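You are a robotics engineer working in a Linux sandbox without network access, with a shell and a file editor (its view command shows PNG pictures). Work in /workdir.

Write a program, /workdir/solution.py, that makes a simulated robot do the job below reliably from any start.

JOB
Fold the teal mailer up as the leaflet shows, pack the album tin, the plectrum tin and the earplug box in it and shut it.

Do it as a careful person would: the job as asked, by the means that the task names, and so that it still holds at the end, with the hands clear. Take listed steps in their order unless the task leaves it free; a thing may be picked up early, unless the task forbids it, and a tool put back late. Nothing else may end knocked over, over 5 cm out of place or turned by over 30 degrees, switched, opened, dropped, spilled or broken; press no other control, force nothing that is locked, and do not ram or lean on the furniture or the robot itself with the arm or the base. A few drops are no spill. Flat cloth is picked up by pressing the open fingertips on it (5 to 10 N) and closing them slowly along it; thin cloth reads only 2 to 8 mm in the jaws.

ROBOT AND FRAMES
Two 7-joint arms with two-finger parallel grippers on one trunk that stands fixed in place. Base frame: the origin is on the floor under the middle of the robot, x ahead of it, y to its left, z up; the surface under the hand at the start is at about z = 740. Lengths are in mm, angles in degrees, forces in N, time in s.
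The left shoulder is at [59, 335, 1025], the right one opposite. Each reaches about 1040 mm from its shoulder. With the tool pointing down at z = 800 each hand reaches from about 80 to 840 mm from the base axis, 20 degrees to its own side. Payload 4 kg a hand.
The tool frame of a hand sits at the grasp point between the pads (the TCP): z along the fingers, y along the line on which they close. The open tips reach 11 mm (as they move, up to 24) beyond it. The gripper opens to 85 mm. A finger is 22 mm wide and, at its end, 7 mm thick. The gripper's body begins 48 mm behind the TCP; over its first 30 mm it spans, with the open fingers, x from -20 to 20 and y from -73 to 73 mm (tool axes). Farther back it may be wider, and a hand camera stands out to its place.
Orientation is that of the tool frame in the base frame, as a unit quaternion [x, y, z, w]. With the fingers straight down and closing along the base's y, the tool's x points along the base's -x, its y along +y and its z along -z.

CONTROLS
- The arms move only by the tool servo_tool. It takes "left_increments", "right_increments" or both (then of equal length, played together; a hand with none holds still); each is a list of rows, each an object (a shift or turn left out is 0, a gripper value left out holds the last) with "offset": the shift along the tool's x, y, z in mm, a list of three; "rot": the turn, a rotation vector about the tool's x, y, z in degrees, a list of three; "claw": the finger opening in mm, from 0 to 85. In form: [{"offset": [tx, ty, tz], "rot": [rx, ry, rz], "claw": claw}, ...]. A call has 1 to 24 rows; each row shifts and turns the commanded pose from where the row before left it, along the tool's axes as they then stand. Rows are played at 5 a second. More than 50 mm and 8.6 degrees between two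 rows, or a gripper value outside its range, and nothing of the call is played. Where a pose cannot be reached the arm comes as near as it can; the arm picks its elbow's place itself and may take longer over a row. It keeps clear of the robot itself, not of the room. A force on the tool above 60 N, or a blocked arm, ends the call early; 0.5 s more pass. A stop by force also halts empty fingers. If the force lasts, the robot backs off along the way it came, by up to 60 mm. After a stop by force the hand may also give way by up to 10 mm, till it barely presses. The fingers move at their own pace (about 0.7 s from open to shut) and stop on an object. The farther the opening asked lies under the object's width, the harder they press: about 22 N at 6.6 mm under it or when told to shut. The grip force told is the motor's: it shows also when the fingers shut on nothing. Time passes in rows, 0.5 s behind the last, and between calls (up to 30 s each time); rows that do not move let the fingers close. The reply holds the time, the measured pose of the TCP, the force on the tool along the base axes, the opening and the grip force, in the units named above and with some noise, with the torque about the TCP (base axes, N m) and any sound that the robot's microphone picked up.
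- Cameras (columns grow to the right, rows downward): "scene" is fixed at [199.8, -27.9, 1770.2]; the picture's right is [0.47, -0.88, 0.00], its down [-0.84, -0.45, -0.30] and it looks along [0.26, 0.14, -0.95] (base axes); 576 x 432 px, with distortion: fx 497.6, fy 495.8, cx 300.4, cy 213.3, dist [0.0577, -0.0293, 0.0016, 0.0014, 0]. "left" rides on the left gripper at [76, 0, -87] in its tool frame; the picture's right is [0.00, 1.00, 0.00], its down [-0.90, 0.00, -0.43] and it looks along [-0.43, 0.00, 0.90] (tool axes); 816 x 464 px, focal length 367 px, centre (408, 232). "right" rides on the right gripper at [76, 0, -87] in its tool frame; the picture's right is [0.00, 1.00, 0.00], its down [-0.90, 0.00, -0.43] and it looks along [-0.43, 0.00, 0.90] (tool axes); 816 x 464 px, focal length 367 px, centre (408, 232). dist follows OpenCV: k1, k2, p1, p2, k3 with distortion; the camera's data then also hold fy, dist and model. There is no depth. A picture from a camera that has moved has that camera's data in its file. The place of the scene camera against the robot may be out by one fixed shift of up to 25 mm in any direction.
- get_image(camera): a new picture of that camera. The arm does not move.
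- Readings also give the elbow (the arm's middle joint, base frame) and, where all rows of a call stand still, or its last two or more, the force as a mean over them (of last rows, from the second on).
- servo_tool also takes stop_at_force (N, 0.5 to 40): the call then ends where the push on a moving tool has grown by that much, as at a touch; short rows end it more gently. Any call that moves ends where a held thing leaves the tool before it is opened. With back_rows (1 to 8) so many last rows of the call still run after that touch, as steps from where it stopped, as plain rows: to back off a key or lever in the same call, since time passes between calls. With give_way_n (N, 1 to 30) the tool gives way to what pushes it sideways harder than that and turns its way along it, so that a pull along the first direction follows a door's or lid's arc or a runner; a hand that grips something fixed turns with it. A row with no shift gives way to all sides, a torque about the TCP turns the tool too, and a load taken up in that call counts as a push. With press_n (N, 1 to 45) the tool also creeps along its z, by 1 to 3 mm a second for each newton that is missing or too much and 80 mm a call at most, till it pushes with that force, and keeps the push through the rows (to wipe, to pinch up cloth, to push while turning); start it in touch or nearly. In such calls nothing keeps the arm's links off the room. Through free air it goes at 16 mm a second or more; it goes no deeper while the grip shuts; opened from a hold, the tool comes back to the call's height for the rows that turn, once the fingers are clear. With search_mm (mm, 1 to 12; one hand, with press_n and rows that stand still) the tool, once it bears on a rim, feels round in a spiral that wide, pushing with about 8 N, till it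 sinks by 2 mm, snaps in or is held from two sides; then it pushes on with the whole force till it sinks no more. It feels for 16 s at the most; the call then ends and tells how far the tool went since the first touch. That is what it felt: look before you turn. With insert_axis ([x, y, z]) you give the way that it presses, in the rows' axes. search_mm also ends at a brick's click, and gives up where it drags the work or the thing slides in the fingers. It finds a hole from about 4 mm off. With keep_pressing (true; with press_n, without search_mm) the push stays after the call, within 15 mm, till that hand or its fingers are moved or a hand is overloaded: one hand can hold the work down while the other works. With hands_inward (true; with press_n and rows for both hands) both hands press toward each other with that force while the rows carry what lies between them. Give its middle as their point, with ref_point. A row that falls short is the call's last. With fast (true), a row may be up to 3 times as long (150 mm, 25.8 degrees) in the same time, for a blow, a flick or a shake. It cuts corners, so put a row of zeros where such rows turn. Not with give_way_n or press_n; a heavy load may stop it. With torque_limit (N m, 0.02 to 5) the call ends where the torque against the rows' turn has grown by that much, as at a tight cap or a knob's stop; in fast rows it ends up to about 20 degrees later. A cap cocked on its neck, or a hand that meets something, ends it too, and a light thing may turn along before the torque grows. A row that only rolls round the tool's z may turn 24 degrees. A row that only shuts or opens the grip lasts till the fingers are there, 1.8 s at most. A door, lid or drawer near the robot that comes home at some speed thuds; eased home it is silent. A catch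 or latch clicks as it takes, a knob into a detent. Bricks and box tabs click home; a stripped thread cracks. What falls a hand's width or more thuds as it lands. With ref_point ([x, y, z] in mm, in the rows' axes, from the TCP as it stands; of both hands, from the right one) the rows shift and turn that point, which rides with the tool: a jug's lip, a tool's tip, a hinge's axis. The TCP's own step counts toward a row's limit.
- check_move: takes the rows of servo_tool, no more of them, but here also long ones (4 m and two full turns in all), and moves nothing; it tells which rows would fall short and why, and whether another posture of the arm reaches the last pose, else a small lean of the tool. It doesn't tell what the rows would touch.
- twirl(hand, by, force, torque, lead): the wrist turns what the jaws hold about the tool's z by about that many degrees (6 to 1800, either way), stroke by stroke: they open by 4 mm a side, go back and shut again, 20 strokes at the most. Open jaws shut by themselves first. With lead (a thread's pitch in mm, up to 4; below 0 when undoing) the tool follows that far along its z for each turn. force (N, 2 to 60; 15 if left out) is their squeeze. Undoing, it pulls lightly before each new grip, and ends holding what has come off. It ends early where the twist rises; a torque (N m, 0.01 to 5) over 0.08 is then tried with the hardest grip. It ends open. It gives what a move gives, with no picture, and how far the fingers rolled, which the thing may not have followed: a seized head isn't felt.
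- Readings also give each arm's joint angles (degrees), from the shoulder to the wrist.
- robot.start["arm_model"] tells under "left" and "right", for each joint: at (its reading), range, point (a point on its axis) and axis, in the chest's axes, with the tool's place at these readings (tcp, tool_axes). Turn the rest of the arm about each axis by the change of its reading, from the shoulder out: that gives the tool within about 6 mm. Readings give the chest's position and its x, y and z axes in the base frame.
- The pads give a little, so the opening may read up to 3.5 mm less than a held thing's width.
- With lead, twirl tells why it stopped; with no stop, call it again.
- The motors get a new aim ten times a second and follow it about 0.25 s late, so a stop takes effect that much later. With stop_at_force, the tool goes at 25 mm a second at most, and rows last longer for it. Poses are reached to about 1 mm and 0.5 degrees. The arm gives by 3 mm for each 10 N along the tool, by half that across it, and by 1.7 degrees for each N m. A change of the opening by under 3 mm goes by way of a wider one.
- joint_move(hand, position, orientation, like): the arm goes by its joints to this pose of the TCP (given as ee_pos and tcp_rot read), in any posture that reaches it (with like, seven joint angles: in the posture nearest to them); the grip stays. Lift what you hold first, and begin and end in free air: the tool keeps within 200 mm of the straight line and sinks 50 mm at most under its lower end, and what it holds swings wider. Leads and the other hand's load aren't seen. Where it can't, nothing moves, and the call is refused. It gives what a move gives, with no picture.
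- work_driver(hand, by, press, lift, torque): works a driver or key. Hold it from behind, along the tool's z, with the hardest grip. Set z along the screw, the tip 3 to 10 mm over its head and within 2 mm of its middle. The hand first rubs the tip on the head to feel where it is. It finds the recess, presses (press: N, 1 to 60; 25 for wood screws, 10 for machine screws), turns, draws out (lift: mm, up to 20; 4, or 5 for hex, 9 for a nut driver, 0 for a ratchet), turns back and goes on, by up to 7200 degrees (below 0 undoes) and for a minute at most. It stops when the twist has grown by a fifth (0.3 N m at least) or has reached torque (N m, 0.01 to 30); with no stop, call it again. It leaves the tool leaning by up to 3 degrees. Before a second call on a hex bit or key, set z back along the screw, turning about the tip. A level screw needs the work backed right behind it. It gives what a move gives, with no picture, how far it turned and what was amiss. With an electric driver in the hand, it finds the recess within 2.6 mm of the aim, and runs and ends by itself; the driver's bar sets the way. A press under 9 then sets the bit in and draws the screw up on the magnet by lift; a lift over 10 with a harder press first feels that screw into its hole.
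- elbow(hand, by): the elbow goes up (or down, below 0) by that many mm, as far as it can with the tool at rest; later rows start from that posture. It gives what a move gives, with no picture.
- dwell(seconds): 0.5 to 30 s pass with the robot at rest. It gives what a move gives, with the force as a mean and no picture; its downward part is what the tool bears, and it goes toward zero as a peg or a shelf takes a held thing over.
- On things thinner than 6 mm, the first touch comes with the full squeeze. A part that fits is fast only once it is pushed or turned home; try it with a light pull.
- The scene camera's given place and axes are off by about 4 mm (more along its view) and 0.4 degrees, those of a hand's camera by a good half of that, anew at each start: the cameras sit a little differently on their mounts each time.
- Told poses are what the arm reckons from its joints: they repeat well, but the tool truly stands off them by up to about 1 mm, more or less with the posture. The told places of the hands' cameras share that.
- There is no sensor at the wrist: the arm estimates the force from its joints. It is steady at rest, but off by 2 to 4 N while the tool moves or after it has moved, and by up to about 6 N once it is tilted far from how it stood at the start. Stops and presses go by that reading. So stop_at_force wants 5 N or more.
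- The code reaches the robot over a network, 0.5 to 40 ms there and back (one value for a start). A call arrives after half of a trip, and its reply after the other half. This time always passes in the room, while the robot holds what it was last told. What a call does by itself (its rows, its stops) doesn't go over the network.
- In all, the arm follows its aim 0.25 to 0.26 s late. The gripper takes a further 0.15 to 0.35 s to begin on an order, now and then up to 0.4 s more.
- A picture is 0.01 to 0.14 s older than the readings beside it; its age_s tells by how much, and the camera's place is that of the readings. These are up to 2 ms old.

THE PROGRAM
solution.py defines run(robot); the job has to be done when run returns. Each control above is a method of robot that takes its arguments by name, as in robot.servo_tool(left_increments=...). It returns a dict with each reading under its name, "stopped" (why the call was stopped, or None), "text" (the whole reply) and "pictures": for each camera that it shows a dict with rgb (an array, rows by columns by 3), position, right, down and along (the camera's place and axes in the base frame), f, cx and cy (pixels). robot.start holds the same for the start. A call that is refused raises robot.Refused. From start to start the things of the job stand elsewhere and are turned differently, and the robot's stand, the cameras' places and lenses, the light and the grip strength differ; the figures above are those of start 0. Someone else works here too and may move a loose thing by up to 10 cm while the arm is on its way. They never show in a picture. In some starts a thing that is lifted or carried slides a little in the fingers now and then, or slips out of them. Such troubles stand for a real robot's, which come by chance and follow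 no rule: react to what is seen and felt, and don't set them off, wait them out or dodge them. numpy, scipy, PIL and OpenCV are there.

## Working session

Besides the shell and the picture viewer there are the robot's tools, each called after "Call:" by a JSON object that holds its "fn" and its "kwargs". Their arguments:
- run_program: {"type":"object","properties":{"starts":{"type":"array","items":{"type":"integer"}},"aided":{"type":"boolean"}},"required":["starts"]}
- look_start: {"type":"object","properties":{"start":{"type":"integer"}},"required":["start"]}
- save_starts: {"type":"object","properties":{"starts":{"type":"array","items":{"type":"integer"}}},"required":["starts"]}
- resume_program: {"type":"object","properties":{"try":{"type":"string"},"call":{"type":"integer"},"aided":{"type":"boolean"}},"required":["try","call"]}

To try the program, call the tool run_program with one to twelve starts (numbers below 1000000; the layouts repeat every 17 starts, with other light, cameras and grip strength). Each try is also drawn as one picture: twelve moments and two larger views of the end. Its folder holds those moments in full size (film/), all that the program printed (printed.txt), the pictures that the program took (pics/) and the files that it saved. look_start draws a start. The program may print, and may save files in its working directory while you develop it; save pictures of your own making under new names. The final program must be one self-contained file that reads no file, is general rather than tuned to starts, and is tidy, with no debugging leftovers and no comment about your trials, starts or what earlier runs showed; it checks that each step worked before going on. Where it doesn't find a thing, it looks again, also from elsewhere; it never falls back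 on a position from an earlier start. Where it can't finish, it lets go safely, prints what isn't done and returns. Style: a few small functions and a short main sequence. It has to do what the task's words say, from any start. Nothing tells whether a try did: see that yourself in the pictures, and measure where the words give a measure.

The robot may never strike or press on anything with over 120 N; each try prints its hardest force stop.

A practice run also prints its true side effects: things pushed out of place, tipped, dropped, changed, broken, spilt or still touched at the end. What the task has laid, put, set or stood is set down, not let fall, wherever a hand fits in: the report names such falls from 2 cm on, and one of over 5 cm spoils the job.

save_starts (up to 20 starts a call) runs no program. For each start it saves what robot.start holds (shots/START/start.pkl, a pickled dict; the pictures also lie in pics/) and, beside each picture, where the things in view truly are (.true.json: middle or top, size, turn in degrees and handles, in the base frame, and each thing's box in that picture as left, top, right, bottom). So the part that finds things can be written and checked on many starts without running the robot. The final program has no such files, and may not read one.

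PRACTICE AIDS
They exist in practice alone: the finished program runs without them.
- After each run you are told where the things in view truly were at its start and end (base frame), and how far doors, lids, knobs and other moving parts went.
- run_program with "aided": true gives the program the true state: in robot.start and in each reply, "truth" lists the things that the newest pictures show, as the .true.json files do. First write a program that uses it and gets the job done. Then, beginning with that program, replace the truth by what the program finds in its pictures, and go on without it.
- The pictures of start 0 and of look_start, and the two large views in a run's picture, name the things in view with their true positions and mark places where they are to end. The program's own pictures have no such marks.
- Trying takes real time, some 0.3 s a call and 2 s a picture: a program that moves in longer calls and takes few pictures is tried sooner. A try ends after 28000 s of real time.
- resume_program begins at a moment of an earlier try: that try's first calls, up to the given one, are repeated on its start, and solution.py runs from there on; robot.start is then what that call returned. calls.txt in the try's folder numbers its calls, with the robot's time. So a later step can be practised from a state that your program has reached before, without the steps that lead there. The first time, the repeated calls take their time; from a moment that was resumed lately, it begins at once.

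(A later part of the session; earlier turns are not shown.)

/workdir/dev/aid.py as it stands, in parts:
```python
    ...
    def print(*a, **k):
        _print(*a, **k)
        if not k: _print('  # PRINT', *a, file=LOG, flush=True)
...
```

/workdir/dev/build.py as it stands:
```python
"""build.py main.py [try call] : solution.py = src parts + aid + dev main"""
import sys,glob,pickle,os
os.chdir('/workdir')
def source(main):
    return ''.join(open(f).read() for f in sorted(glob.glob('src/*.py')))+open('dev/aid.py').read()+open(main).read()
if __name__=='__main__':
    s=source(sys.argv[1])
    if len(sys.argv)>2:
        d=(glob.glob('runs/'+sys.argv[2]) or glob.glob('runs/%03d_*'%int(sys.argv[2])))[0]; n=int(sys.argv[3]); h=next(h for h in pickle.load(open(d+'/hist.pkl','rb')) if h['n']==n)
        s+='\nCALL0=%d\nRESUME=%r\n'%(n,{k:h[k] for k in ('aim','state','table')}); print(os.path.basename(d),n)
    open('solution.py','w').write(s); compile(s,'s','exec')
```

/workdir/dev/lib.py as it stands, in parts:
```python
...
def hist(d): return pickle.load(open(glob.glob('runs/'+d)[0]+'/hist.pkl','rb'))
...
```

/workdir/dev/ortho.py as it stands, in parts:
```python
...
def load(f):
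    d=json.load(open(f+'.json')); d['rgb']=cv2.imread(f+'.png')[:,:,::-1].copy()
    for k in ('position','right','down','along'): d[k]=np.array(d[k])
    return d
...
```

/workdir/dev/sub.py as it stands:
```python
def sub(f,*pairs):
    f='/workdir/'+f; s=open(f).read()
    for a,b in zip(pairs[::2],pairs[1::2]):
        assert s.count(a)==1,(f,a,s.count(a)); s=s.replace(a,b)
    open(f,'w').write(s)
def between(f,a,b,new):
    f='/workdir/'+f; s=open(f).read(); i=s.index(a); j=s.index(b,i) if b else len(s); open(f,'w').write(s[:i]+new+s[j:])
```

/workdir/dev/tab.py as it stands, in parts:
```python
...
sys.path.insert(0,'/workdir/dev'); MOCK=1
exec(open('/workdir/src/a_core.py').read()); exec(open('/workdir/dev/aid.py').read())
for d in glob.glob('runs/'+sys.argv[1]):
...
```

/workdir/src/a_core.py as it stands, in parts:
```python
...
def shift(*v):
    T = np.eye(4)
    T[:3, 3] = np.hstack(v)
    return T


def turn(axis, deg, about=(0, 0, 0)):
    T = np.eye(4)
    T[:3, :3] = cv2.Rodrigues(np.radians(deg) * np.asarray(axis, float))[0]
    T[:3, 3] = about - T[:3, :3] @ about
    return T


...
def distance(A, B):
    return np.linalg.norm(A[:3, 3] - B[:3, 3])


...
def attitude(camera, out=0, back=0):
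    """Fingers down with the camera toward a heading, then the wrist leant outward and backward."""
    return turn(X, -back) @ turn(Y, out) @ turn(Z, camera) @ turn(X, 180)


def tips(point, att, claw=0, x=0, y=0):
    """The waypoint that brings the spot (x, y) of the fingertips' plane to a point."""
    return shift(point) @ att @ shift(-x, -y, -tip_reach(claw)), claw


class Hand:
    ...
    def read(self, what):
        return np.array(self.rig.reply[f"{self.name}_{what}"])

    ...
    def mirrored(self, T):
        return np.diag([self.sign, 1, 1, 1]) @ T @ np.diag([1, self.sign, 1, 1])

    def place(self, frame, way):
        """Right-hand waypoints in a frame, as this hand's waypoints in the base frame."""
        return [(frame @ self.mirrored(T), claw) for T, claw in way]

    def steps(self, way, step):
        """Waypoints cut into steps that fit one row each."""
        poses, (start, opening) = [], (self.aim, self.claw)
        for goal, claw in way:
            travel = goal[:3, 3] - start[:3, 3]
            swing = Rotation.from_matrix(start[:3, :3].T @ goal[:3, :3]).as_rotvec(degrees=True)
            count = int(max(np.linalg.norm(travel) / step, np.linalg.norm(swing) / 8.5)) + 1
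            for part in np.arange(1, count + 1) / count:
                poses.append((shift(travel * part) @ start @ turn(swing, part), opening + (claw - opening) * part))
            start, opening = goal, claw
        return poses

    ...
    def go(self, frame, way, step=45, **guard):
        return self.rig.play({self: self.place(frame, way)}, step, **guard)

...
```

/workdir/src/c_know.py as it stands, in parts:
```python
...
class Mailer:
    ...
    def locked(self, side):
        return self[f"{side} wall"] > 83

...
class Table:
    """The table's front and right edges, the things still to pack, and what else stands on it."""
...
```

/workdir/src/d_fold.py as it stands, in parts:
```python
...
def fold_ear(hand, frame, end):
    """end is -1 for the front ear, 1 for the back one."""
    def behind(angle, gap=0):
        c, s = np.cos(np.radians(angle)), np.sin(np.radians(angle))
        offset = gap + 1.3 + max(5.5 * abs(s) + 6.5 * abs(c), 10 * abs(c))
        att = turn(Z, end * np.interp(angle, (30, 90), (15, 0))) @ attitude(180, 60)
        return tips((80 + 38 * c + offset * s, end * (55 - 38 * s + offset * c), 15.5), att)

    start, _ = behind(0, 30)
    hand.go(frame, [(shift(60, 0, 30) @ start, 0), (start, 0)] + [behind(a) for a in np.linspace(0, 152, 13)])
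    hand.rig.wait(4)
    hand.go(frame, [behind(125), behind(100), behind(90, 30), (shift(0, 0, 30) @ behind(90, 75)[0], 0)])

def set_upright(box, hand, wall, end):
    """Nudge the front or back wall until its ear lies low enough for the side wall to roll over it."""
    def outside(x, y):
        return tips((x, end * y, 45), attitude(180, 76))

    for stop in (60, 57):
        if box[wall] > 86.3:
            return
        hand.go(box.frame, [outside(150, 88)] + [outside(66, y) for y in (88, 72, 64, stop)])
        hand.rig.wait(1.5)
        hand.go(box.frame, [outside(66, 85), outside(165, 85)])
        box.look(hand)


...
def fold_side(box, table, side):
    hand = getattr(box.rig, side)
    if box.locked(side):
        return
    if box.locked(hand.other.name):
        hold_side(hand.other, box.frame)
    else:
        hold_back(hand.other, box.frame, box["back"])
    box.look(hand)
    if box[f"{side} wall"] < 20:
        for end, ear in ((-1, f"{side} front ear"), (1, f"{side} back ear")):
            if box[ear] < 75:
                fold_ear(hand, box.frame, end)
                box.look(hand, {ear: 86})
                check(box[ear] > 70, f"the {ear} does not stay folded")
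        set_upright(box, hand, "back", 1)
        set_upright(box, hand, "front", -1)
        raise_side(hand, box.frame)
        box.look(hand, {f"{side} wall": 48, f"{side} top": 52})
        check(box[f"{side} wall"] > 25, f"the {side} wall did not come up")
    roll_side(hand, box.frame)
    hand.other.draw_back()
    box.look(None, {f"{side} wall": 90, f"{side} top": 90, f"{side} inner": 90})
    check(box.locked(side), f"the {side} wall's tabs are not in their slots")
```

```bash
cd /workdir && python3 - <<'E'
exec(open('dev/sub.py').read())
sub('src/a_core.py','''    def steps(self, way, step):''','''    def cramped(self, frame, T):
        """Whether a right-hand pose in a frame takes the wrist nearer to the shoulder than the elbow allows."""
        return distance(frame @ self.mirrored(T) @ shift(0, 0, -309), shift(self.shoulder, 1025)) < 250

    def steps(self, way, step):''')
sub('src/d_fold.py','''    def behind(angle, gap=0):
        c, s = np.cos(np.radians(angle)), np.sin(np.radians(angle))
        offset = gap + 1.3 + max(5.5 * abs(s) + 6.5 * abs(c), 10 * abs(c))
        att = turn(Z, end * np.interp(angle, (30, 90), (15, 0))) @ attitude(180, 60)
        return tips((80 + 38 * c + offset * s, end * (55 - 38 * s + offset * c), 15.5), att)

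    start, _ = behind(0, 30)
    hand.go(frame, [(shift(60, 0, 30) @ start, 0), (start, 0)] + [behind(a) for a in np.linspace(0, 152, 13)])
''','''    def behind(angle, gap=0, slant=0):
        c, s = np.cos(np.radians(angle)), np.sin(np.radians(angle))
        offset = gap + 1.3 + max(5.5 * abs(s) + 6.5 * abs(c), 10 * abs(c))
        att = turn(Z, end * np.interp(angle, (30, 90), (slant, 0))) @ attitude(180, 60)
        return tips((80 + 38 * c + offset * s, end * (55 - 38 * s + offset * c), 15.5), att)

    slant = next((slant for slant in range(15, 0, -1) if not hand.cramped(frame, behind(0, 30, slant)[0])), 0)
    start, _ = behind(0, 30, slant)
    hand.go(frame, [(shift(60, 0, 30) @ start, 0), (start, 0)] + [behind(a, 0, slant) for a in np.linspace(0, 152, 13)])
''',
'''def set_upright(box, hand, wall, end):''','''def set_upright(box, hand, wall, end, least):''',
'''        if box[wall] > 86.3:''','''        if box[wall] > least:''',
'''        set_upright(box, hand, "back", 1)
        set_upright(box, hand, "front", -1)
''','''        set_upright(box, hand, "back", 1, 86.3)
        set_upright(box, hand, "front", -1, 88.5 if box.locked(hand.other.name) else 86.3)
''')
E
python3 dev/reach.py
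python3 - <<'E'
import pickle,glob,numpy as np
# estimate of the front wall just before raise_side on the left, against the truth
for d in sorted(glob.glob('/workdir/runs/047_*')+glob.glob('/workdir/runs/058_*')):
    H=pickle.load(open(d+'/hist.pkl','rb'))
    i=max(i for i,h in enumerate(H) if h['where'][0]=='pry' and H[i-1]['where'][0]!='pry')
    h=H[i-1]; t={x['name']:x for x in h['reply'].get('truth') or []}
    print('%.1f/%.1f'%(h['state']['front'],t.get('teal mailer front wall',{}).get('now',0)),end='  ')
E
cat > dev/m7.py <<'E'

_places = Table.places
def places(self):
    a, b = _places(self)
    k = int(abs(self.box.rig.robot.start['left_ee_pos'][0] * 10 + self.box.rig.robot.start['right_ee_pos'][1] * 10)) % 4
    dx, dy, dyaw = ((-25, -20, 5), (-25, 10, -6), (-40, 0, 3), (-10, 0, -8))[k]
    if self.box.locked('left'): return a, b
    return a, shift(dx, dy, 0) @ b @ turn(Z, dyaw)
Table.places = places
E
python3 dev/build.py dev/m7.py
```

```text
[[-175.0, 175.0], [-126.0, 126.0], [-175.0, 175.0], [2.0, 145.0], [-175.0, 175.0], [-117.0, 117.0], [-175.0, 175.0]] [346. 165. 791.] [  54.  332. 1025.] [  -0.   -0. -309.] 239.67065826372016
(459, -18, -86)  l.fear 255  r.fear 296  l.upright 332  r.hold_side 361  l.roll 372  l.look 380  r.upright 388
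(461, -12, -87)  l.fear 256  r.fear 289  l.upright 341  r.hold_side 366  l.roll 380  r.upright 382  l.look 383
(480, 0, -90)  r.fear 282  l.fear 282  r.upright 378  l.upright 378  r.hold_side 389  l.hold_side 390  r.look 400
(480, 100, -90)  r.fear 266  l.fear 321  l.hold_side 334  r.look 360  r.upright 373  l.upright 405  l.roll 418
(480, 100, -95)  r.fear 237  l.hold_side 335  r.upright 338  l.fear 356  r.look 360  r.roll 384  r.ridge 400
(481, -60, -91)  l.fear 280  r.fear 295  r.hold_side 355  l.look 374  l.upright 380  r.upright 386  r.roll 412
(450, 0, -90)  r.fear 255  l.fear 256  r.upright 351  l.upright 351  r.hold_side 369  l.hold_side 369  l.roll 386
(430, 0, -90)  r.fear 256  l.fear 256  r.upright 334  l.upright 334  r.hold_side 355  l.hold_side 355  l.roll 366
(430, 100, -90)  r.fear 247  l.fear 282  l.hold_side 293  r.upright 329  r.look 348  l.upright 365  l.roll 368
(400, 0, -90)  r.fear 257  l.fear 258  r.upright 308  l.upright 308  r.hold_side 336  l.hold_side 336  l.roll 336
86.9/86.0  91.5/91.1  91.8/91.1  91.6/91.1  91.6/91.1  86.3/86.0  92.1/91.1  91.6/91.1  86.9/86.1  91.2/91.1  86.6/85.5  87.0/86.5  91.1/91.1  86.4/85.8  86.7/85.9  91.7/91.1  86.7/86.0  91.7/91.1  91.7/91.1  91.2/91.1  91.3/91.1  91.4/91.1  86.5/85.7  86.3/86.0  
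```

```bash
cd /workdir && python3 - <<'E'
exec(open('dev/sub.py').read())
sub('src/a_core.py','''    def cramped(self, frame, T):
        """Whether a right-hand pose in a frame takes the wrist nearer to the shoulder than the elbow allows."""
        return distance(frame @ self.mirrored(T) @ shift(0, 0, -309), shift(self.shoulder, 1025)) < 250
''','''    def cramped(self, frame, way):
        """Whether any of the waypoints takes the wrist nearer to the shoulder than the elbow allows."""
        return any(distance(T @ shift(0, 0, -309), shift(self.shoulder, 1025)) < 250 for T, _ in self.place(frame, way))
''')
sub('src/d_fold.py','''    slant = next((slant for slant in range(15, 0, -1) if not hand.cramped(frame, behind(0, 30, slant)[0])), 0)
    start, _ = behind(0, 30, slant)
    hand.go(frame, [(shift(60, 0, 30) @ start, 0), (start, 0)] + [behind(a, 0, slant) for a in np.linspace(0, 152, 13)])
''','''    def sweep(slant):
        start, _ = behind(0, 30, slant)
        return [(shift(60, 0, 30) @ start, 0), (start, 0)] + [behind(a, 0, slant) for a in np.linspace(0, 152, 13)]

    hand.go(frame, next((way for way in map(sweep, range(15, 0, -1)) if not hand.cramped(frame, way)), sweep(0)))
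''')
E
python3 dev/reach.py | cut -c1-70; python3 dev/build.py dev/m7.py
python3 - <<'E'
import pickle
for s in range(1010,1030):
    r=pickle.load(open(f'/workdir/shots/{s}/start.pkl','rb')); print(s,s%17,int(abs(r['left_ee_pos'][0]*10+r['right_ee_pos'][1]*10))%4,end=' | ')
print(); print('y=100 layouts',sorted({s%17 for s in (107,28,113,116,124,1008,218,300,303,311)}),'x=524',sorted({s%17 for s in (101,106,110,118,1002,1121,1130)}))
E
```

```text
[[-175.0, 175.0], [-126.0, 126.0], [-175.0, 175.0], [2.0, 145.0], [-17
(459, -18, -86)  l.fear 255  r.fear 296  l.upright 332  r.hold_side 36
(461, -12, -87)  l.fear 256  r.fear 289  l.upright 341  r.hold_side 36
(480, 0, -90)  r.fear 282  l.fear 282  r.upright 378  l.upright 378  r
(480, 100, -90)  r.fear 266  l.fear 321  l.hold_side 334  r.look 360  
(480, 100, -95)  r.fear 255  l.hold_side 335  r.upright 338  l.fear 35
(481, -60, -91)  l.fear 280  r.fear 295  r.hold_side 355  l.look 374  
(450, 0, -90)  r.fear 255  l.fear 256  r.upright 351  l.upright 351  r
(430, 0, -90)  r.fear 256  l.fear 256  r.upright 334  l.upright 334  r
(430, 100, -90)  r.fear 257  l.fear 282  l.hold_side 293  r.upright 32
(400, 0, -90)  r.fear 257  l.fear 258  r.upright 308  l.upright 308  r
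1010 7 3 | 1011 8 2 | 1012 9 2 | 1013 10 1 | 1014 11 2 | 1015 12 1 | 1016 13 1 | 1017 14 1 | 1018 15 0 | 1019 16 3 | 1020 0 2 | 1021 1 1 | 1022 2 2 | 1023 3 1 | 1024 4 0 | 1025 5 0 | 1026 6 2 | 1027 7 3 | 1028 8 3 | 1029 9 3 | 
y=100 layouts [5, 11, 14] x=524 [4, 8, 16]
```

Call:
{"fn": "run_program", "kwargs": {"starts": [1010,1012,1014,1017,1018,1020,1021,1025], "aided": true}}

```text
start 1010: the program ran to its end; ended at 720 s after 315 calls; force stops 0; side effects: none; picture: runs/062_start1010/film.png
truly, at the start (base frame, mm): teal mailer middle [434.0, -39.0, 741.0], turned 46.0 degrees; album tin middle [405.0, 269.0, 748.0], turned -169.0 degrees; teal mailer inside top [431.0, -36.0, 743.0], turned 46.0 degrees; plectrum tin middle [475.0, 370.0, 748.0], turned 67.0 degrees; earplug box middle [523.0, -268.0, 748.0], turned -65.0 degrees; teal mailer front wall middle [499.0, -100.0, 741.0], turned to 0.0 degrees (shut 90.0, open 0.0); teal mailer left front ear middle [426.0, -175.0, 741.0], turned to -0.0 degrees (shut 90.0, open 0.0); teal mailer left outer wall middle [352.0, -125.0, 741.0], turned to -0.0 degrees (shut 90.0, open 0.0); teal mailer left wall top middle [325.0, -153.0, 741.0], turned to 0.0 degrees (shut 90.0, open 0.0); teal mailer right lid wing middle [374.0, 155.0, 741.0], turned to 0.0 degrees (shut 90.0, open 0.0); teal mailer right front ear middle [570.0, -24.0, 741.0], turned to -0.0 degrees (shut 90.0, open 0.0); teal mailer back wall middle [369.0, 23.0, 741.0], turned to -0.0 degrees (shut 90.0, open 0.0); teal mailer left back ear middle [299.0, -53.0, 741.0], turned to 0.0 degrees (shut 90.0, open 0.0); teal mailer right outer wall middle [516.0, 47.0, 741.0], turned to -0.0 degrees (shut 90.0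, open 0.0); teal mailer right back ear middle [442.0, 97.0, 741.0], turned to 0.0 degrees (shut 90.0, open 0.0); teal mailer left inner wall middle [299.0, -181.0, 741.0], turned to 0.0 degrees (shut 90.0, open 0.0)
truly, at the end (base frame, mm): teal mailer middle [478.0, 16.0, 741.0], turned -97.0 degrees; album tin middle [485.0, 18.0, 751.0], turned 173.0 degrees; earplug box middle [482.0, 18.0, 783.0], turned -7.0 degrees; teal mailer right wall top middle [468.0, -64.0, 812.0], turned to 90.5 degrees (shut 90.0, open 0.0); teal mailer right outer wall middle [467.0, -67.0, 777.0], turned to 89.6 degrees (shut 90.0, open 0.0); teal mailer right inner wall middle [468.0, -60.0, 778.0], turned to 88.9 degrees (shut 90.0, open 0.0); teal mailer left wall top middle [487.0, 95.0, 812.0], turned to 92.7 degrees (shut 90.0, open 0.0); teal mailer right lid wing middle [471.0, -55.0, 784.0], turned to 92.4 degrees (shut 90.0, open 0.0); teal mailer right front ear middle [437.0, -60.0, 776.0], turned to 89.5 degrees (shut 90.0, open 0.0); teal mailer left lid wing middle [488.0, 86.0, 784.0], turned to 91.9 degrees (shut 90.0, open 0.0); teal mailer left outer wall middle [488.0, 99.0, 777.0], turned to 89.6 degrees (shut 90.0, open 0.0); teal mailer left inner wall middle [487.0, 91.0, 777.0], turned to 86.7 degrees (shut 90.0, open 0.0); teal mailer lid middle [478.0, 16.0, 810.0], turned to 91.4 degrees (shut 90.0, open 0.0); teal mailer back wall middle [530.0, 9.0, 777.0], turned to 91.1 degrees (shut 90.0, open 0.0); teal mailer tuck flap middle [427.0, 22.0, 776.0], turned to 88.3 degrees (shut 90.0, open 0.0); teal mailer front wall middle [424.0, 22.0, 777.0], turned to 89.2 degrees (shut 90.0, open 0.0)
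truly, parts that move: teal mailer front wall turns from 90 (shut) to 0 (open) degrees: 0 at the start, 0 to 150.7 on the way, 89.2 at the end; teal mailer left front ear turns from 90 (shut) to 0 (open) degrees: -0 at the start, -35.5 to 143.2 on the way, 89.5 at the end; teal mailer left outer wall turns from 90 (shut) to 0 (open) degrees: -0 at the start, -1.2 to 90.3 on the way, 89.6 at the end; teal mailer left wall top turns from 90 (shut) to 0 (open) degrees: 0 at the start, -0.9 to 98.8 on the way, 92.7 at the end; teal mailer right lid wing turns from 90 (shut) to 0 (open) degrees: 0 at the start, -1.8 to 159.7 on the way, 92.4 at the end; teal mailer right front ear turns from 90 (shut) to 0 (open) degrees: -0 at the start, -35.5 to 143.7 on the way, 89.5 at the end; teal mailer back wall turns from 90 (shut) to 0 (open) degrees: -0 at the start, -0 to 91.1 on the way, 91.1 at the end; teal mailer left back ear turns from 90 (shut) to 0 (open) degrees: 0 at the start, -30.2 to 158.3 on the way, 89.5 at the end
The mailer is folded, packed and shut.

start 1012: the program ran to its end; ended at 726 s after 337 calls; force stops 0; side effects: none; picture: runs/062_start1012/film.png
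truly, at the start (base frame, mm): teal mailer middle [462.0, -98.0, 741.0], turned -19.0 degrees; album tin middle [393.0, 206.0, 748.0], turned 103.0 degrees; teal mailer inside top [464.0, -95.0, 743.0], turned -19.0 degrees; plectrum tin middle [335.0, 76.0, 748.0], turned -109.0 degrees; earplug box middle [350.0, -295.0, 748.0], turned 144.0 degrees; teal mailer lid middle [519.0, 70.0, 741.0], turned to -0.0 degrees (shut 90.0, open 0.0); teal mailer tuck flap middle [546.0, 149.0, 741.0], turned to -0.0 degrees (shut 90.0, open 0.0); teal mailer left lid wing middle [426.0, 101.0, 741.0], turned to 0.0 degrees (shut 90.0, open 0.0); teal mailer right lid wing middle [612.0, 38.0, 741.0], turned to 0.0 degrees (shut 90.0, open 0.0); teal mailer back wall middle [491.0, -13.0, 741.0], turned to -0.0 degrees (shut 90.0, open 0.0); teal mailer left back ear middle [392.0, 18.0, 741.0], turned to 0.0 degrees (shut 90.0, open 0.0); teal mailer right back ear middle [589.0, -48.0, 741.0], turned to 0.0 degrees (shut 90.0, open 0.0); teal mailer right front ear middle [533.0, -215.0, 741.0], turned to -0.0 degrees (shut 90.0, open 0.0); teal mailer front wall middle [434.0, -183.0, 741.0], turned to 0.0 degrees (shut 90.0, open 0.0); teal mailer left outer wall middle [350.0, -60.0, 741.0], turned to -0.0 degrees (shut 90.0, open 0.0); teal mailer right outer wall middle [575.0, -136.0, 741.0], turned to -0.0 degrees (shut 90.0, open 0.0)
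truly, at the end (base frame, mm): teal mailer middle [443.0, 3.0, 741.0], turned -87.0 degrees; album tin middle [446.0, 3.0, 751.0], turned 3.0 degrees; earplug box middle [448.0, 5.0, 783.0], turned -177.0 degrees; teal mailer right wall top middle [448.0, -77.0, 812.0], turned to 93.1 degrees (shut 90.0, open 0.0); teal mailer right outer wall middle [448.0, -81.0, 777.0], turned to 89.6 degrees (shut 90.0, open 0.0); teal mailer right front ear middle [417.0, -79.0, 776.0], turned to 89.5 degrees (shut 90.0, open 0.0); teal mailer right inner wall middle [447.0, -73.0, 777.0], turned to 86.3 degrees (shut 90.0, open 0.0); teal mailer left wall top middle [438.0, 83.0, 812.0], turned to 92.5 degrees (shut 90.0, open 0.0); teal mailer right lid wing middle [449.0, -67.0, 784.0], turned to 93.1 degrees (shut 90.0, open 0.0); teal mailer left lid wing middle [441.0, 73.0, 784.0], turned to 93.3 degrees (shut 90.0, open 0.0); teal mailer left outer wall middle [438.0, 86.0, 777.0], turned to 89.6 degrees (shut 90.0, open 0.0); teal mailer left inner wall middle [438.0, 79.0, 777.0], turned to 86.9 degrees (shut 90.0, open 0.0); teal mailer lid middle [443.0, 3.0, 810.0], turned to 91.4 degrees (shut 90.0, open 0.0); key switch middle [437.0, -495.0, 754.0], turned -90.0 degrees; teal mailer tuck flap middle [392.0, 0.0, 776.0], turned to 88.2 degrees (shut 90.0, open 0.0); teal mailer front wall middle [388.0, 0.0, 777.0], turned to 89.2 degrees (shut 90.0, open 0.0)
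truly, parts that move: teal mailer lid turns from 90 (shut) to 0 (open) degrees: -0 at the start, -54.7 to 91.5 on the way, 91.4 at the end; teal mailer tuck flap turns from 90 (shut) to 0 (open) degrees: -0 at the start, -0.2 to 117.7 on the way, 88.2 at the end; teal mailer left lid wing turns from 90 (shut) to 0 (open) degrees: 0 at the start, 0 to 160.6 on the way, 93.3 at the end; teal mailer right lid wing turns from 90 (shut) to 0 (open) degrees: 0 at the start, -1.5 to 160.4 on the way, 93.1 at the end; teal mailer back wall turns from 90 (shut) to 0 (open) degrees: -0 at the start, -0 to 91.1 on the way, 91.1 at the end; teal mailer left back ear turns from 90 (shut) to 0 (open) degrees: 0 at the start, -30.1 to 152 on the way, 89.5 at the end; teal mailer right back ear turns from 90 (shut) to 0 (open) degrees: 0 at the start, -30.1 to 152.3 on the way, 89.5 at the end; teal mailer right front ear turns from 90 (shut) to 0 (open) degrees: -0 at the start, -40.6 to 145.9 on the way, 89.5 at the end
Could not pack the earplug box: the earplug box did not get into the mailer.
The mailer is folded, packed and shut.

start 1014: the program ran to its end; ended at 666 s after 290 calls; force stops 0; side effects: none; picture: runs/062_start1014/film.png
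truly, at the start (base frame, mm): teal mailer middle [379.0, 177.0, 741.0], turned -118.0 degrees; album tin middle [390.0, 452.0, 748.0], turned -56.0 degrees; teal mailer inside top [382.0, 175.0, 743.0], turned -118.0 degrees; plectrum tin middle [652.0, 349.0, 748.0], turned 98.0 degrees; earplug box middle [446.0, -239.0, 748.0], turned 86.0 degrees; teal mailer right back ear middle [407.0, 44.0, 741.0], turned to 0.0 degrees (shut 90.0, open 0.0); teal mailer right inner wall middle [285.0, 5.0, 741.0], turned to 0.0 degrees (shut 90.0, open 0.0); teal mailer right wall top middle [304.0, 38.0, 741.0], turned to 0.0 degrees (shut 90.0, open 0.0); teal mailer right lid wing middle [488.0, 6.0, 741.0], turned to 0.0 degrees (shut 90.0, open 0.0); teal mailer right outer wall middle [322.0, 72.0, 741.0], turned to -0.0 degrees (shut 90.0, open 0.0); orange t-shirt middle [502.0, 798.0, 766.0], its own corners (two of the hem, then the upper outer ends) [[457.0, 819.0, 742.0], [509.0, 784.0, 767.0], [413.0, 887.0, 742.0], [472.0, 715.0, 741.0]], the middle of its top edge [582.0, 895.0, 743.0], 20% lying open; teal mailer left inner wall middle [472.0, 349.0, 741.0], turned to 0.0 degrees (shut 90.0, open 0.0); teal mailer back wall middle [458.0, 134.0, 741.0], turned to -0.0 degrees (shut 90.0, open 0.0); teal mailer right front ear middle [252.0, 127.0, 741.0], turned to -0.0 degrees (shut 90.0, open 0.0); teal mailer lid middle [535.0, 92.0, 741.0], turned to -0.0 degrees (shut 90.0, open 0.0); teal mailer left wall top middle [454.0, 316.0, 741.0], turned to 0.0 degrees (shut 90.0, open 0.0)
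truly, at the end (base frame, mm): teal mailer middle [451.0, 95.0, 741.0], turned -87.0 degrees; album tin middle [458.0, 94.0, 751.0], turned -177.0 degrees; earplug box middle [456.0, 94.0, 783.0], turned -177.0 degrees; teal mailer right wall top middle [455.0, 15.0, 813.0], turned to 87.2 degrees (shut 90.0, open 0.0); teal mailer right outer wall middle [455.0, 12.0, 777.0], turned to 89.6 degrees (shut 90.0, open 0.0); teal mailer right front ear middle [425.0, 14.0, 775.0], turned to 89.5 degrees (shut 90.0, open 0.0); teal mailer right inner wall middle [455.0, 19.0, 778.0], turned to 92.2 degrees (shut 90.0, open 0.0); teal mailer left wall top middle [446.0, 175.0, 812.0], turned to 92.7 degrees (shut 90.0, open 0.0); teal mailer right lid wing middle [458.0, 25.0, 784.0], turned to 92.3 degrees (shut 90.0, open 0.0); teal mailer left lid wing middle [450.0, 166.0, 784.0], turned to 93.0 degrees (shut 90.0, open 0.0); teal mailer left outer wall middle [446.0, 179.0, 777.0], turned to 89.6 degrees (shut 90.0, open 0.0); teal mailer left inner wall middle [446.0, 172.0, 777.0], turned to 86.8 degrees (shut 90.0, open 0.0); teal mailer lid middle [452.0, 95.0, 810.0], turned to 92.4 degrees (shut 90.0, open 0.0); key switch middle [437.0, -395.0, 754.0], turned -90.0 degrees; teal mailer tuck flap middle [400.0, 93.0, 776.0], turned to 87.2 degrees (shut 90.0, open 0.0); teal mailer front wall middle [397.0, 92.0, 777.0], turned to 90.3 degrees (shut 90.0, open 0.0)
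truly, parts that move: teal mailer right back ear turns from 90 (shut) to 0 (open) degrees: 0 at the start, -36.3 to 152.2 on the way, 89.5 at the end; teal mailer right inner wall turns from 90 (shut) to 0 (open) degrees: 0 at the start, 0 to 109.6 on the way, 92.2 at the end; teal mailer right wall top turns from 90 (shut) to 0 (open) degrees: 0 at the start, -0.1 to 93.6 on the way, 87.2 at the end; teal mailer right lid wing turns from 90 (shut) to 0 (open) degrees: 0 at the start, -1.7 to 159.3 on the way, 92.3 at the end; teal mailer right outer wall turns from 90 (shut) to 0 (open) degrees: -0 at the start, -0.8 to 90.4 on the way, 89.6 at the end; teal mailer left inner wall turns from 90 (shut) to 0 (open) degrees: 0 at the start, 0 to 108.6 on the way, 86.8 at the end; teal mailer back wall turns from 90 (shut) to 0 (open) degrees: -0 at the start, -0 to 90.1 on the way, 90.1 at the end; teal mailer right front ear turns from 90 (shut) to 0 (open) degrees: -0 at the start, -33.6 to 143.2 on the way, 89.5 at the end
The mailer is folded, packed and shut.

start 1017: the program ran to its end; ended at 323 s after 125 calls; force stops 0; side effects: none; picture: runs/062_start1017/film.png
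truly, at the start (base frame, mm): teal mailer middle [419.0, 101.0, 741.0], turned -69.0 degrees; album tin middle [312.0, 439.0, 748.0], turned -102.0 degrees; teal mailer inside top [422.0, 103.0, 743.0], turned -69.0 degrees; plectrum tin middle [548.0, 483.0, 748.0], turned -34.0 degrees; earplug box middle [374.0, -169.0, 748.0], turned -41.0 degrees; teal mailer right front ear middle [374.0, -27.0, 741.0], turned to -0.0 degrees (shut 90.0, open 0.0); teal mailer right outer wall middle [461.0, -10.0, 741.0], turned to -0.0 degrees (shut 90.0, open 0.0); teal mailer right wall top middle [475.0, -46.0, 741.0], turned to 0.0 degrees (shut 90.0, open 0.0); teal mailer front wall middle [335.0, 69.0, 741.0], turned to 0.0 degrees (shut 90.0, open 0.0); teal mailer right inner wall middle [489.0, -82.0, 741.0], turned to 0.0 degrees (shut 90.0, open 0.0); teal mailer right back ear middle [538.0, 36.0, 741.0], turned to 0.0 degrees (shut 90.0, open 0.0); orange t-shirt middle [502.0, 798.0, 766.0], its own corners (two of the hem, then the upper outer ends) [[457.0, 819.0, 742.0], [509.0, 784.0, 767.0], [413.0, 887.0, 742.0], [472.0, 715.0, 741.0]], the middle of its top edge [582.0, 895.0, 743.0], 20% lying open; teal mailer back wall middle [502.0, 133.0, 741.0], turned to -0.0 degrees (shut 90.0, open 0.0); teal mailer left front ear middle [299.0, 167.0, 741.0], turned to -0.0 degrees (shut 90.0, open 0.0); teal mailer left lid wing middle [549.0, 257.0, 741.0], turned to 0.0 degrees (shut 90.0, open 0.0); teal mailer left outer wall middle [376.0, 212.0, 741.0], turned to -0.0 degrees (shut 90.0, open 0.0)
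truly, at the end (base frame, mm): teal mailer middle [300.0, 124.0, 741.0], turned -101.0 degrees; album tin middle [312.0, 439.0, 748.0], turned -102.0 degrees; teal mailer inside top [304.0, 123.0, 743.0], turned -101.0 degrees; plectrum tin middle [548.0, 483.0, 748.0], turned -34.0 degrees; earplug box middle [614.0, -257.0, 748.0], turned 0.0 degrees; teal mailer right lid wing middle [382.0, 7.0, 851.0], turned to -1.3 degrees (shut 90.0, open 0.0); teal mailer left lid wing middle [420.0, 200.0, 851.0], turned to 0.0 degrees (shut 90.0, open 0.0); teal mailer left inner wall middle [338.0, 316.0, 742.0], turned to 0.1 degrees (shut 90.0, open 0.0); teal mailer tuck flap middle [452.0, 93.0, 918.0], turned to 1.0 degrees (shut 90.0, open 0.0); teal mailer right back ear middle [345.0, 9.0, 773.0], turned to -12.9 degrees (shut 90.0, open 0.0); teal mailer left wall top middle [331.0, 279.0, 742.0], turned to -0.2 degrees (shut 90.0, open 0.0); teal mailer right inner wall middle [261.0, -68.0, 742.0], turned to -0.1 degrees (shut 90.0, open 0.0); teal mailer left back ear middle [386.0, 212.0, 773.0], turned to -12.9 degrees (shut 90.0, open 0.0); teal mailer right wall top middle [269.0, -31.0, 742.0], turned to -0.1 degrees (shut 90.0, open 0.0); teal mailer lid middle [401.0, 104.0, 852.0], turned to -25.2 degrees (shut 90.0, open 0.0); teal mailer left outer wall middle [323.0, 240.0, 742.0], turned to 0.0 degrees (shut 90.0, open 0.0)
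truly, parts that move: teal mailer right front ear turns from 90 (shut) to 0 (open) degrees: -0 at the start, -0 to 0.2 on the way, 0.1 at the end; teal mailer right outer wall turns from 90 (shut) to 0 (open) degrees: -0 at the start, -0 to 0.2 on the way, 0.1 at the end; teal mailer right wall top turns from 90 (shut) to 0 (open) degrees: 0 at the start, -0.1 to 0.1 on the way, -0.1 at the end; teal mailer front wall turns from 90 (shut) to 0 (open) degrees: 0 at the start, 0 to 0.8 on the way, 0.7 at the end; teal mailer right inner wall turns from 90 (shut) to 0 (open) degrees: 0 at the start, -0.2 to 0 on the way, -0.1 at the end; teal mailer right back ear turns from 90 (shut) to 0 (open) degrees: 0 at the start, -31.7 to 0.1 on the way, -12.9 at the end; teal mailer back wall turns from 90 (shut) to 0 (open) degrees: -0 at the start, -0 to 123.6 on the way, 76.7 at the end; teal mailer left front ear turns from 90 (shut) to 0 (open) degrees: -0 at the start, -0 to 1.1 on the way, 1.1 at the end
Could not fold the back wall up: a pose was out of reach.
Could not fold the back wall up: the mailer cannot be made out.
Could not fold the back wall up: the mailer cannot be made out.
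Could not fold the back wall up: the mailer cannot be made out.
Could not fold the back wall up: the mailer cannot be made out.
Could not fold the back wall up: the mailer cannot be made out.
Could not fold the back wall up: the mailer cannot be made out.
Not done: fold the back wall up, fold the front wall up, fold the right side, fold the left side, pack the album tin, pack the plectrum tin, pack the earplug box, fold the tuck flap and the wings, shut the lid.

start 1018: the program ran to its end; ended at 689 s after 312 calls; force stops 0; side effects: none; picture: runs/062_start1018/film.png
truly, at the start (base frame, mm): teal mailer middle [357.0, 23.0, 741.0], turned -118.0 degrees; album tin middle [610.0, 170.0, 748.0], turned -85.0 degrees; teal mailer inside top [361.0, 21.0, 743.0], turned -118.0 degrees; plectrum tin middle [311.0, 308.0, 748.0], turned 51.0 degrees; earplug box middle [395.0, -360.0, 748.0], turned 48.0 degrees; teal mailer left inner wall middle [450.0, 196.0, 741.0], turned to 0.0 degrees (shut 90.0, open 0.0); teal mailer left wall top middle [432.0, 162.0, 741.0], turned to 0.0 degrees (shut 90.0, open 0.0); teal mailer left outer wall middle [414.0, 128.0, 741.0], turned to -0.0 degrees (shut 90.0, open 0.0); teal mailer right lid wing middle [467.0, -147.0, 741.0], turned to 0.0 degrees (shut 90.0, open 0.0); teal mailer right back ear middle [386.0, -110.0, 741.0], turned to 0.0 degrees (shut 90.0, open 0.0); teal mailer lid middle [514.0, -61.0, 741.0], turned to -0.0 degrees (shut 90.0, open 0.0); teal mailer left back ear middle [484.0, 73.0, 741.0], turned to 0.0 degrees (shut 90.0, open 0.0); teal mailer back wall middle [437.0, -19.0, 741.0], turned to -0.0 degrees (shut 90.0, open 0.0); teal mailer left front ear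 middle [329.0, 156.0, 741.0], turned to -0.0 degrees (shut 90.0, open 0.0); teal mailer tuck flap middle [588.0, -100.0, 741.0], turned to -0.0 degrees (shut 90.0, open 0.0); teal mailer right outer wall middle [301.0, -82.0, 741.0], turned to -0.0 degrees (shut 90.0, open 0.0)
truly, at the end (base frame, mm): teal mailer middle [455.0, -21.0, 741.0], turned -88.0 degrees; album tin middle [456.0, -23.0, 751.0], turned -178.0 degrees; earplug box middle [460.0, -22.0, 783.0], turned -177.0 degrees; teal mailer right wall top middle [458.0, -101.0, 812.0], turned to 93.2 degrees (shut 90.0, open 0.0); teal mailer right outer wall middle [458.0, -104.0, 777.0], turned to 89.6 degrees (shut 90.0, open 0.0); teal mailer right front ear middle [428.0, -102.0, 776.0], turned to 89.5 degrees (shut 90.0, open 0.0); teal mailer left wall top middle [452.0, 59.0, 812.0], turned to 92.5 degrees (shut 90.0, open 0.0); teal mailer right inner wall middle [458.0, -97.0, 777.0], turned to 86.2 degrees (shut 90.0, open 0.0); teal mailer right lid wing middle [460.0, -91.0, 784.0], turned to 92.8 degrees (shut 90.0, open 0.0); teal mailer left lid wing middle [454.0, 49.0, 784.0], turned to 93.8 degrees (shut 90.0, open 0.0); teal mailer left outer wall middle [452.0, 63.0, 777.0], turned to 89.6 degrees (shut 90.0, open 0.0); teal mailer left inner wall middle [452.0, 56.0, 777.0], turned to 86.9 degrees (shut 90.0, open 0.0); teal mailer lid middle [455.0, -21.0, 810.0], turned to 91.4 degrees (shut 90.0, open 0.0); teal mailer back wall middle [508.0, -19.0, 777.0], turned to 91.1 degrees (shut 90.0, open 0.0); teal mailer tuck flap middle [404.0, -23.0, 776.0], turned to 88.3 degrees (shut 90.0, open 0.0); teal mailer front wall middle [401.0, -23.0, 777.0], turned to 89.2 degrees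 (shut 90.0, open 0.0)
truly, parts that move: teal mailer left inner wall turns from 90 (shut) to 0 (open) degrees: 0 at the start, 0 to 108.3 on the way, 86.9 at the end; teal mailer left wall top turns from 90 (shut) to 0 (open) degrees: 0 at the start, -1.1 to 99.1 on the way, 92.5 at the end; teal mailer left outer wall turns from 90 (shut) to 0 (open) degrees: -0 at the start, -1.1 to 90.3 on the way, 89.6 at the end; teal mailer right lid wing turns from 90 (shut) to 0 (open) degrees: 0 at the start, -1.7 to 160.1 on the way, 92.8 at the end; teal mailer right back ear turns from 90 (shut) to 0 (open) degrees: 0 at the start, -27.8 to 152.1 on the way, 89.5 at the end; teal mailer lid turns from 90 (shut) to 0 (open) degrees: -0 at the start, -54.7 to 91.5 on the way, 91.4 at the end; teal mailer left back ear turns from 90 (shut) to 0 (open) degrees: 0 at the start, -27.8 to 152 on the way, 89.5 at the end; teal mailer back wall turns from 90 (shut) to 0 (open) degrees: -0 at the start, -0 to 91.1 on the way, 91.1 at the end
The mailer is folded, packed and shut.

start 1020: the program ran to its end; ended at 692 s after 305 calls; force stops 0; side effects: none; picture: runs/062_start1020/film.png
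truly, at the start (base frame, mm): teal mailer middle [502.0, -71.0, 741.0], turned -40.0 degrees; album tin middle [371.0, 342.0, 748.0], turned -149.0 degrees; teal mailer inside top [505.0, -68.0, 743.0], turned -40.0 degrees; plectrum tin middle [530.0, 225.0, 748.0], turned 132.0 degrees; earplug box middle [585.0, -318.0, 748.0], turned -102.0 degrees; teal mailer left lid wing middle [541.0, 127.0, 741.0], turned to 0.0 degrees (shut 90.0, open 0.0); teal mailer left back ear middle [480.0, 63.0, 741.0], turned to 0.0 degrees (shut 90.0, open 0.0); teal mailer front wall middle [444.0, -139.0, 741.0], turned to 0.0 degrees (shut 90.0, open 0.0); teal mailer lid middle [617.0, 64.0, 741.0], turned to -0.0 degrees (shut 90.0, open 0.0); teal mailer tuck flap middle [671.0, 128.0, 741.0], turned to -0.0 degrees (shut 90.0, open 0.0); teal mailer right front ear middle [524.0, -206.0, 741.0], turned to -0.0 degrees (shut 90.0, open 0.0); teal mailer left inner wall middle [352.0, 55.0, 741.0], turned to 0.0 degrees (shut 90.0, open 0.0); teal mailer left front ear middle [366.0, -71.0, 741.0], turned to -0.0 degrees (shut 90.0, open 0.0); teal mailer left wall top middle [381.0, 31.0, 741.0], turned to 0.0 degrees (shut 90.0, open 0.0); teal mailer back wall middle [560.0, -3.0, 741.0], turned to -0.0 degrees (shut 90.0, open 0.0); teal mailer left outer wall middle [411.0, 6.0, 741.0], turned to -0.0 degrees (shut 90.0, open 0.0)
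truly, at the end (base frame, mm): teal mailer middle [439.0, -2.0, 741.0], turned -89.0 degrees; album tin middle [443.0, 0.0, 751.0], turned -179.0 degrees; earplug box middle [443.0, -2.0, 783.0], turned 1.0 degrees; teal mailer right wall top middle [440.0, -82.0, 812.0], turned to 92.4 degrees (shut 90.0, open 0.0); teal mailer right outer wall middle [440.0, -85.0, 777.0], turned to 89.6 degrees (shut 90.0, open 0.0); teal mailer left wall top middle [437.0, 78.0, 812.0], turned to 92.7 degrees (shut 90.0, open 0.0); teal mailer right front ear middle [410.0, -82.0, 776.0], turned to 89.5 degrees (shut 90.0, open 0.0); teal mailer right inner wall middle [440.0, -78.0, 777.0], turned to 87.0 degrees (shut 90.0, open 0.0); teal mailer right lid wing middle [442.0, -72.0, 784.0], turned to 93.8 degrees (shut 90.0, open 0.0); teal mailer left lid wing middle [440.0, 69.0, 784.0], turned to 93.2 degrees (shut 90.0, open 0.0); teal mailer left outer wall middle [437.0, 82.0, 777.0], turned to 89.6 degrees (shut 90.0, open 0.0); teal mailer left inner wall middle [438.0, 75.0, 777.0], turned to 86.8 degrees (shut 90.0, open 0.0); teal mailer lid middle [439.0, -2.0, 810.0], turned to 91.4 degrees (shut 90.0, open 0.0); key switch middle [437.0, -495.0, 754.0], turned -90.0 degrees; teal mailer back wall middle [492.0, -1.0, 777.0], turned to 91.1 degrees (shut 90.0, open 0.0); teal mailer tuck flap middle [388.0, -3.0, 776.0], turned to 88.2 degrees (shut 90.0, open 0.0)
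truly, parts that move: teal mailer left lid wing turns from 90 (shut) to 0 (open) degrees: 0 at the start, 0 to 162.1 on the way, 93.2 at the end; teal mailer left back ear turns from 90 (shut) to 0 (open) degrees: 0 at the start, -24.8 to 155.5 on the way, 89.5 at the end; teal mailer front wall turns from 90 (shut) to 0 (open) degrees: 0 at the start, 0 to 150 on the way, 89.2 at the end; teal mailer lid turns from 90 (shut) to 0 (open) degrees: -0 at the start, -52.7 to 91.5 on the way, 91.4 at the end; teal mailer tuck flap turns from 90 (shut) to 0 (open) degrees: -0 at the start, -0 to 116.8 on the way, 88.2 at the end; teal mailer right front ear turns from 90 (shut) to 0 (open) degrees: -0 at the start, -32.8 to 148.5 on the way, 89.5 at the end; teal mailer left inner wall turns from 90 (shut) to 0 (open) degrees: 0 at the start, 0 to 108.8 on the way, 86.8 at the end; teal mailer left front ear turns from 90 (shut) to 0 (open) degrees: -0 at the start, -32.8 to 150.4 on the way, 89.5 at the end
The mailer is folded, packed and shut.

start 1021: the program ran to its end; ended at 659 s after 290 calls; force stops 0; side effects: none; picture: runs/062_start1021/film.png
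truly, at the start (base frame, mm): teal mailer middle [429.0, -82.0, 741.0], turned -85.0 degrees; album tin middle [444.0, 276.0, 748.0], turned -146.0 degrees; teal mailer inside top [433.0, -81.0, 743.0], turned -85.0 degrees; plectrum tin middle [640.0, 144.0, 748.0], turned -165.0 degrees; earplug box middle [663.0, -289.0, 748.0], turned 156.0 degrees; teal mailer right wall top middle [443.0, -239.0, 741.0], turned to 0.0 degrees (shut 90.0, open 0.0); teal mailer right back ear middle [526.0, -178.0, 741.0], turned to 0.0 degrees (shut 90.0, open 0.0); teal mailer right outer wall middle [440.0, -200.0, 741.0], turned to -0.0 degrees (shut 90.0, open 0.0); teal mailer right inner wall middle [446.0, -277.0, 741.0], turned to 0.0 degrees (shut 90.0, open 0.0); teal mailer left inner wall middle [413.0, 114.0, 741.0], turned to 0.0 degrees (shut 90.0, open 0.0); teal mailer right lid wing middle [614.0, -165.0, 741.0], turned to 0.0 degrees (shut 90.0, open 0.0); teal mailer left wall top middle [416.0, 76.0, 741.0], turned to 0.0 degrees (shut 90.0, open 0.0); teal mailer right front ear middle [351.0, -193.0, 741.0], turned to -0.0 degrees (shut 90.0, open 0.0); teal mailer back wall middle [519.0, -74.0, 741.0], turned to -0.0 degrees (shut 90.0, open 0.0); teal mailer left back ear middle [508.0, 29.0, 741.0], turned to 0.0 degrees (shut 90.0, open 0.0); teal mailer left outer wall middle [419.0, 37.0, 741.0], turned to -0.0 degrees (shut 90.0, open 0.0)
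truly, at the end (base frame, mm): teal mailer middle [450.0, 10.0, 741.0], turned -98.0 degrees; album tin middle [453.0, 12.0, 751.0], turned 172.0 degrees; earplug box middle [454.0, 10.0, 783.0], turned 172.0 degrees; teal mailer right wall top middle [438.0, -69.0, 812.0], turned to 92.9 degrees (shut 90.0, open 0.0); teal mailer right outer wall middle [438.0, -73.0, 777.0], turned to 89.6 degrees (shut 90.0, open 0.0); teal mailer left wall top middle [461.0, 89.0, 812.0], turned to 92.3 degrees (shut 90.0, open 0.0); teal mailer right inner wall middle [439.0, -66.0, 777.0], turned to 86.5 degrees (shut 90.0, open 0.0); teal mailer right lid wing middle [442.0, -60.0, 784.0], turned to 94.0 degrees (shut 90.0, open 0.0); teal mailer right front ear middle [407.0, -65.0, 777.0], turned to 89.5 degrees (shut 90.0, open 0.0); teal mailer left lid wing middle [462.0, 79.0, 784.0], turned to 94.1 degrees (shut 90.0, open 0.0); teal mailer left outer wall middle [462.0, 93.0, 777.0], turned to 89.6 degrees (shut 90.0, open 0.0); teal mailer left inner wall middle [461.0, 86.0, 777.0], turned to 87.2 degrees (shut 90.0, open 0.0); teal mailer left front ear middle [430.0, 94.0, 777.0], turned to 89.5 degrees (shut 90.0, open 0.0); teal mailer lid middle [450.0, 10.0, 810.0], turned to 91.4 degrees (shut 90.0, open 0.0); teal mailer back wall middle [503.0, 2.0, 777.0], turned to 91.1 degrees (shut 90.0, open 0.0); teal mailer tuck flap middle [399.0, 17.0, 776.0], turned to 88.2 degrees (shut 90.0, open 0.0)
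truly, parts that move: teal mailer right wall top turns from 90 (shut) to 0 (open) degrees: 0 at the start, -0.1 to 99.6 on the way, 92.9 at the end; teal mailer right back ear turns from 90 (shut) to 0 (open) degrees: 0 at the start, -27.8 to 151.7 on the way, 89.5 at the end; teal mailer right outer wall turns from 90 (shut) to 0 (open) degrees: -0 at the start, -0 to 90.3 on the way, 89.6 at the end; teal mailer right inner wall turns from 90 (shut) to 0 (open) degrees: 0 at the start, 0 to 109.2 on the way, 86.5 at the end; teal mailer left inner wall turns from 90 (shut) to 0 (open) degrees: 0 at the start, 0 to 108.7 on the way, 87.2 at the end; teal mailer right lid wing turns from 90 (shut) to 0 (open) degrees: 0 at the start, -1.7 to 160.8 on the way, 94 at the end; teal mailer left wall top turns from 90 (shut) to 0 (open) degrees: 0 at the start, -0.9 to 99.3 on the way, 92.3 at the end; teal mailer right front ear turns from 90 (shut) to 0 (open) degrees: -0 at the start, -42.8 to 149.3 on the way, 89.5 at the end
The mailer is folded, packed and shut.

start 1025: the program ran to its end; ended at 742 s after 321 calls; force stops 0; side effects: none; picture: runs/062_start1025/film.png
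truly, at the start (base frame, mm): teal mailer middle [606.0, 45.0, 741.0], turned 84.0 degrees; album tin middle [472.0, 372.0, 748.0], turned -73.0 degrees; teal mailer inside top [602.0, 45.0, 743.0], turned 84.0 degrees; plectrum tin middle [631.0, 377.0, 748.0], turned 129.0 degrees; earplug box middle [405.0, -175.0, 748.0], turned -42.0 degrees; teal mailer left lid wing middle [421.0, -36.0, 741.0], turned to 0.0 degrees (shut 90.0, open 0.0); teal mailer left back ear middle [509.0, -50.0, 741.0], turned to 0.0 degrees (shut 90.0, open 0.0); teal mailer lid middle [430.0, 62.0, 741.0], turned to -0.0 degrees (shut 90.0, open 0.0); teal mailer back wall middle [517.0, 53.0, 741.0], turned to -0.0 degrees (shut 90.0, open 0.0); teal mailer left outer wall middle [595.0, -74.0, 741.0], turned to -0.0 degrees (shut 90.0, open 0.0); teal mailer left wall top middle [591.0, -112.0, 741.0], turned to 0.0 degrees (shut 90.0, open 0.0); teal mailer left inner wall middle [587.0, -151.0, 741.0], turned to 0.0 degrees (shut 90.0, open 0.0); teal mailer tuck flap middle [346.0, 70.0, 741.0], turned to -0.0 degrees (shut 90.0, open 0.0); teal mailer right lid wing middle [440.0, 160.0, 741.0], turned to 0.0 degrees (shut 90.0, open 0.0); teal mailer right back ear middle [529.0, 157.0, 741.0], turned to 0.0 degrees (shut 90.0, open 0.0); teal mailer left front ear middle [684.0, -67.0, 741.0], turned to -0.0 degrees (shut 90.0, open 0.0)
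truly, at the end (base frame, mm): teal mailer middle [468.0, 75.0, 741.0], turned -86.0 degrees; album tin middle [474.0, 76.0, 751.0], turned -176.0 degrees; earplug box middle [473.0, 76.0, 783.0], turned 4.0 degrees; teal mailer right wall top middle [473.0, -5.0, 813.0], turned to 89.8 degrees (shut 90.0, open 0.0); teal mailer right outer wall middle [473.0, -8.0, 777.0], turned to 89.6 degrees (shut 90.0, open 0.0); teal mailer right front ear middle [443.0, -7.0, 776.0], turned to 89.5 degrees (shut 90.0, open 0.0); teal mailer right inner wall middle [473.0, -1.0, 778.0], turned to 89.6 degrees (shut 90.0, open 0.0); teal mailer right lid wing middle [474.0, 5.0, 784.0], turned to 92.1 degrees (shut 90.0, open 0.0); teal mailer left wall top middle [462.0, 155.0, 812.0], turned to 90.8 degrees (shut 90.0, open 0.0); teal mailer left lid wing middle [465.0, 146.0, 784.0], turned to 92.8 degrees (shut 90.0, open 0.0); teal mailer left outer wall middle [462.0, 159.0, 777.0], turned to 89.6 degrees (shut 90.0, open 0.0); teal mailer left inner wall middle [463.0, 152.0, 777.0], turned to 88.6 degrees (shut 90.0, open 0.0); teal mailer lid middle [468.0, 75.0, 810.0], turned to 91.4 degrees (shut 90.0, open 0.0); pink knob middle [622.0, -385.0, 748.0], turned 90.0 degrees; teal mailer tuck flap middle [417.0, 72.0, 776.0], turned to 88.2 degrees (shut 90.0, open 0.0); teal mailer front wall middle [413.0, 72.0, 777.0], turned to 89.2 degrees (shut 90.0, open 0.0)
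truly, parts that move: teal mailer left lid wing turns from 90 (shut) to 0 (open) degrees: 0 at the start, 0 to 160.1 on the way, 92.8 at the end; teal mailer left back ear turns from 90 (shut) to 0 (open) degrees: 0 at the start, -34 to 152.3 on the way, 89.5 at the end; teal mailer lid turns from 90 (shut) to 0 (open) degrees: -0 at the start, -55.9 to 91.5 on the way, 91.4 at the end; teal mailer back wall turns from 90 (shut) to 0 (open) degrees: -0 at the start, -0 to 91.1 on the way, 91.1 at the end; teal mailer left outer wall turns from 90 (shut) to 0 (open) degrees: -0 at the start, -0.8 to 90.3 on the way, 89.6 at the end; teal mailer left wall top turns from 90 (shut) to 0 (open) degrees: 0 at the start, -0.9 to 99.1 on the way, 90.8 at the end; teal mailer left inner wall turns from 90 (shut) to 0 (open) degrees: 0 at the start, 0 to 107.4 on the way, 88.6 at the end; teal mailer tuck flap turns from 90 (shut) to 0 (open) degrees: -0 at the start, -1.4 to 113.1 on the way, 88.2 at the end
The mailer is folded, packed and shut.
```

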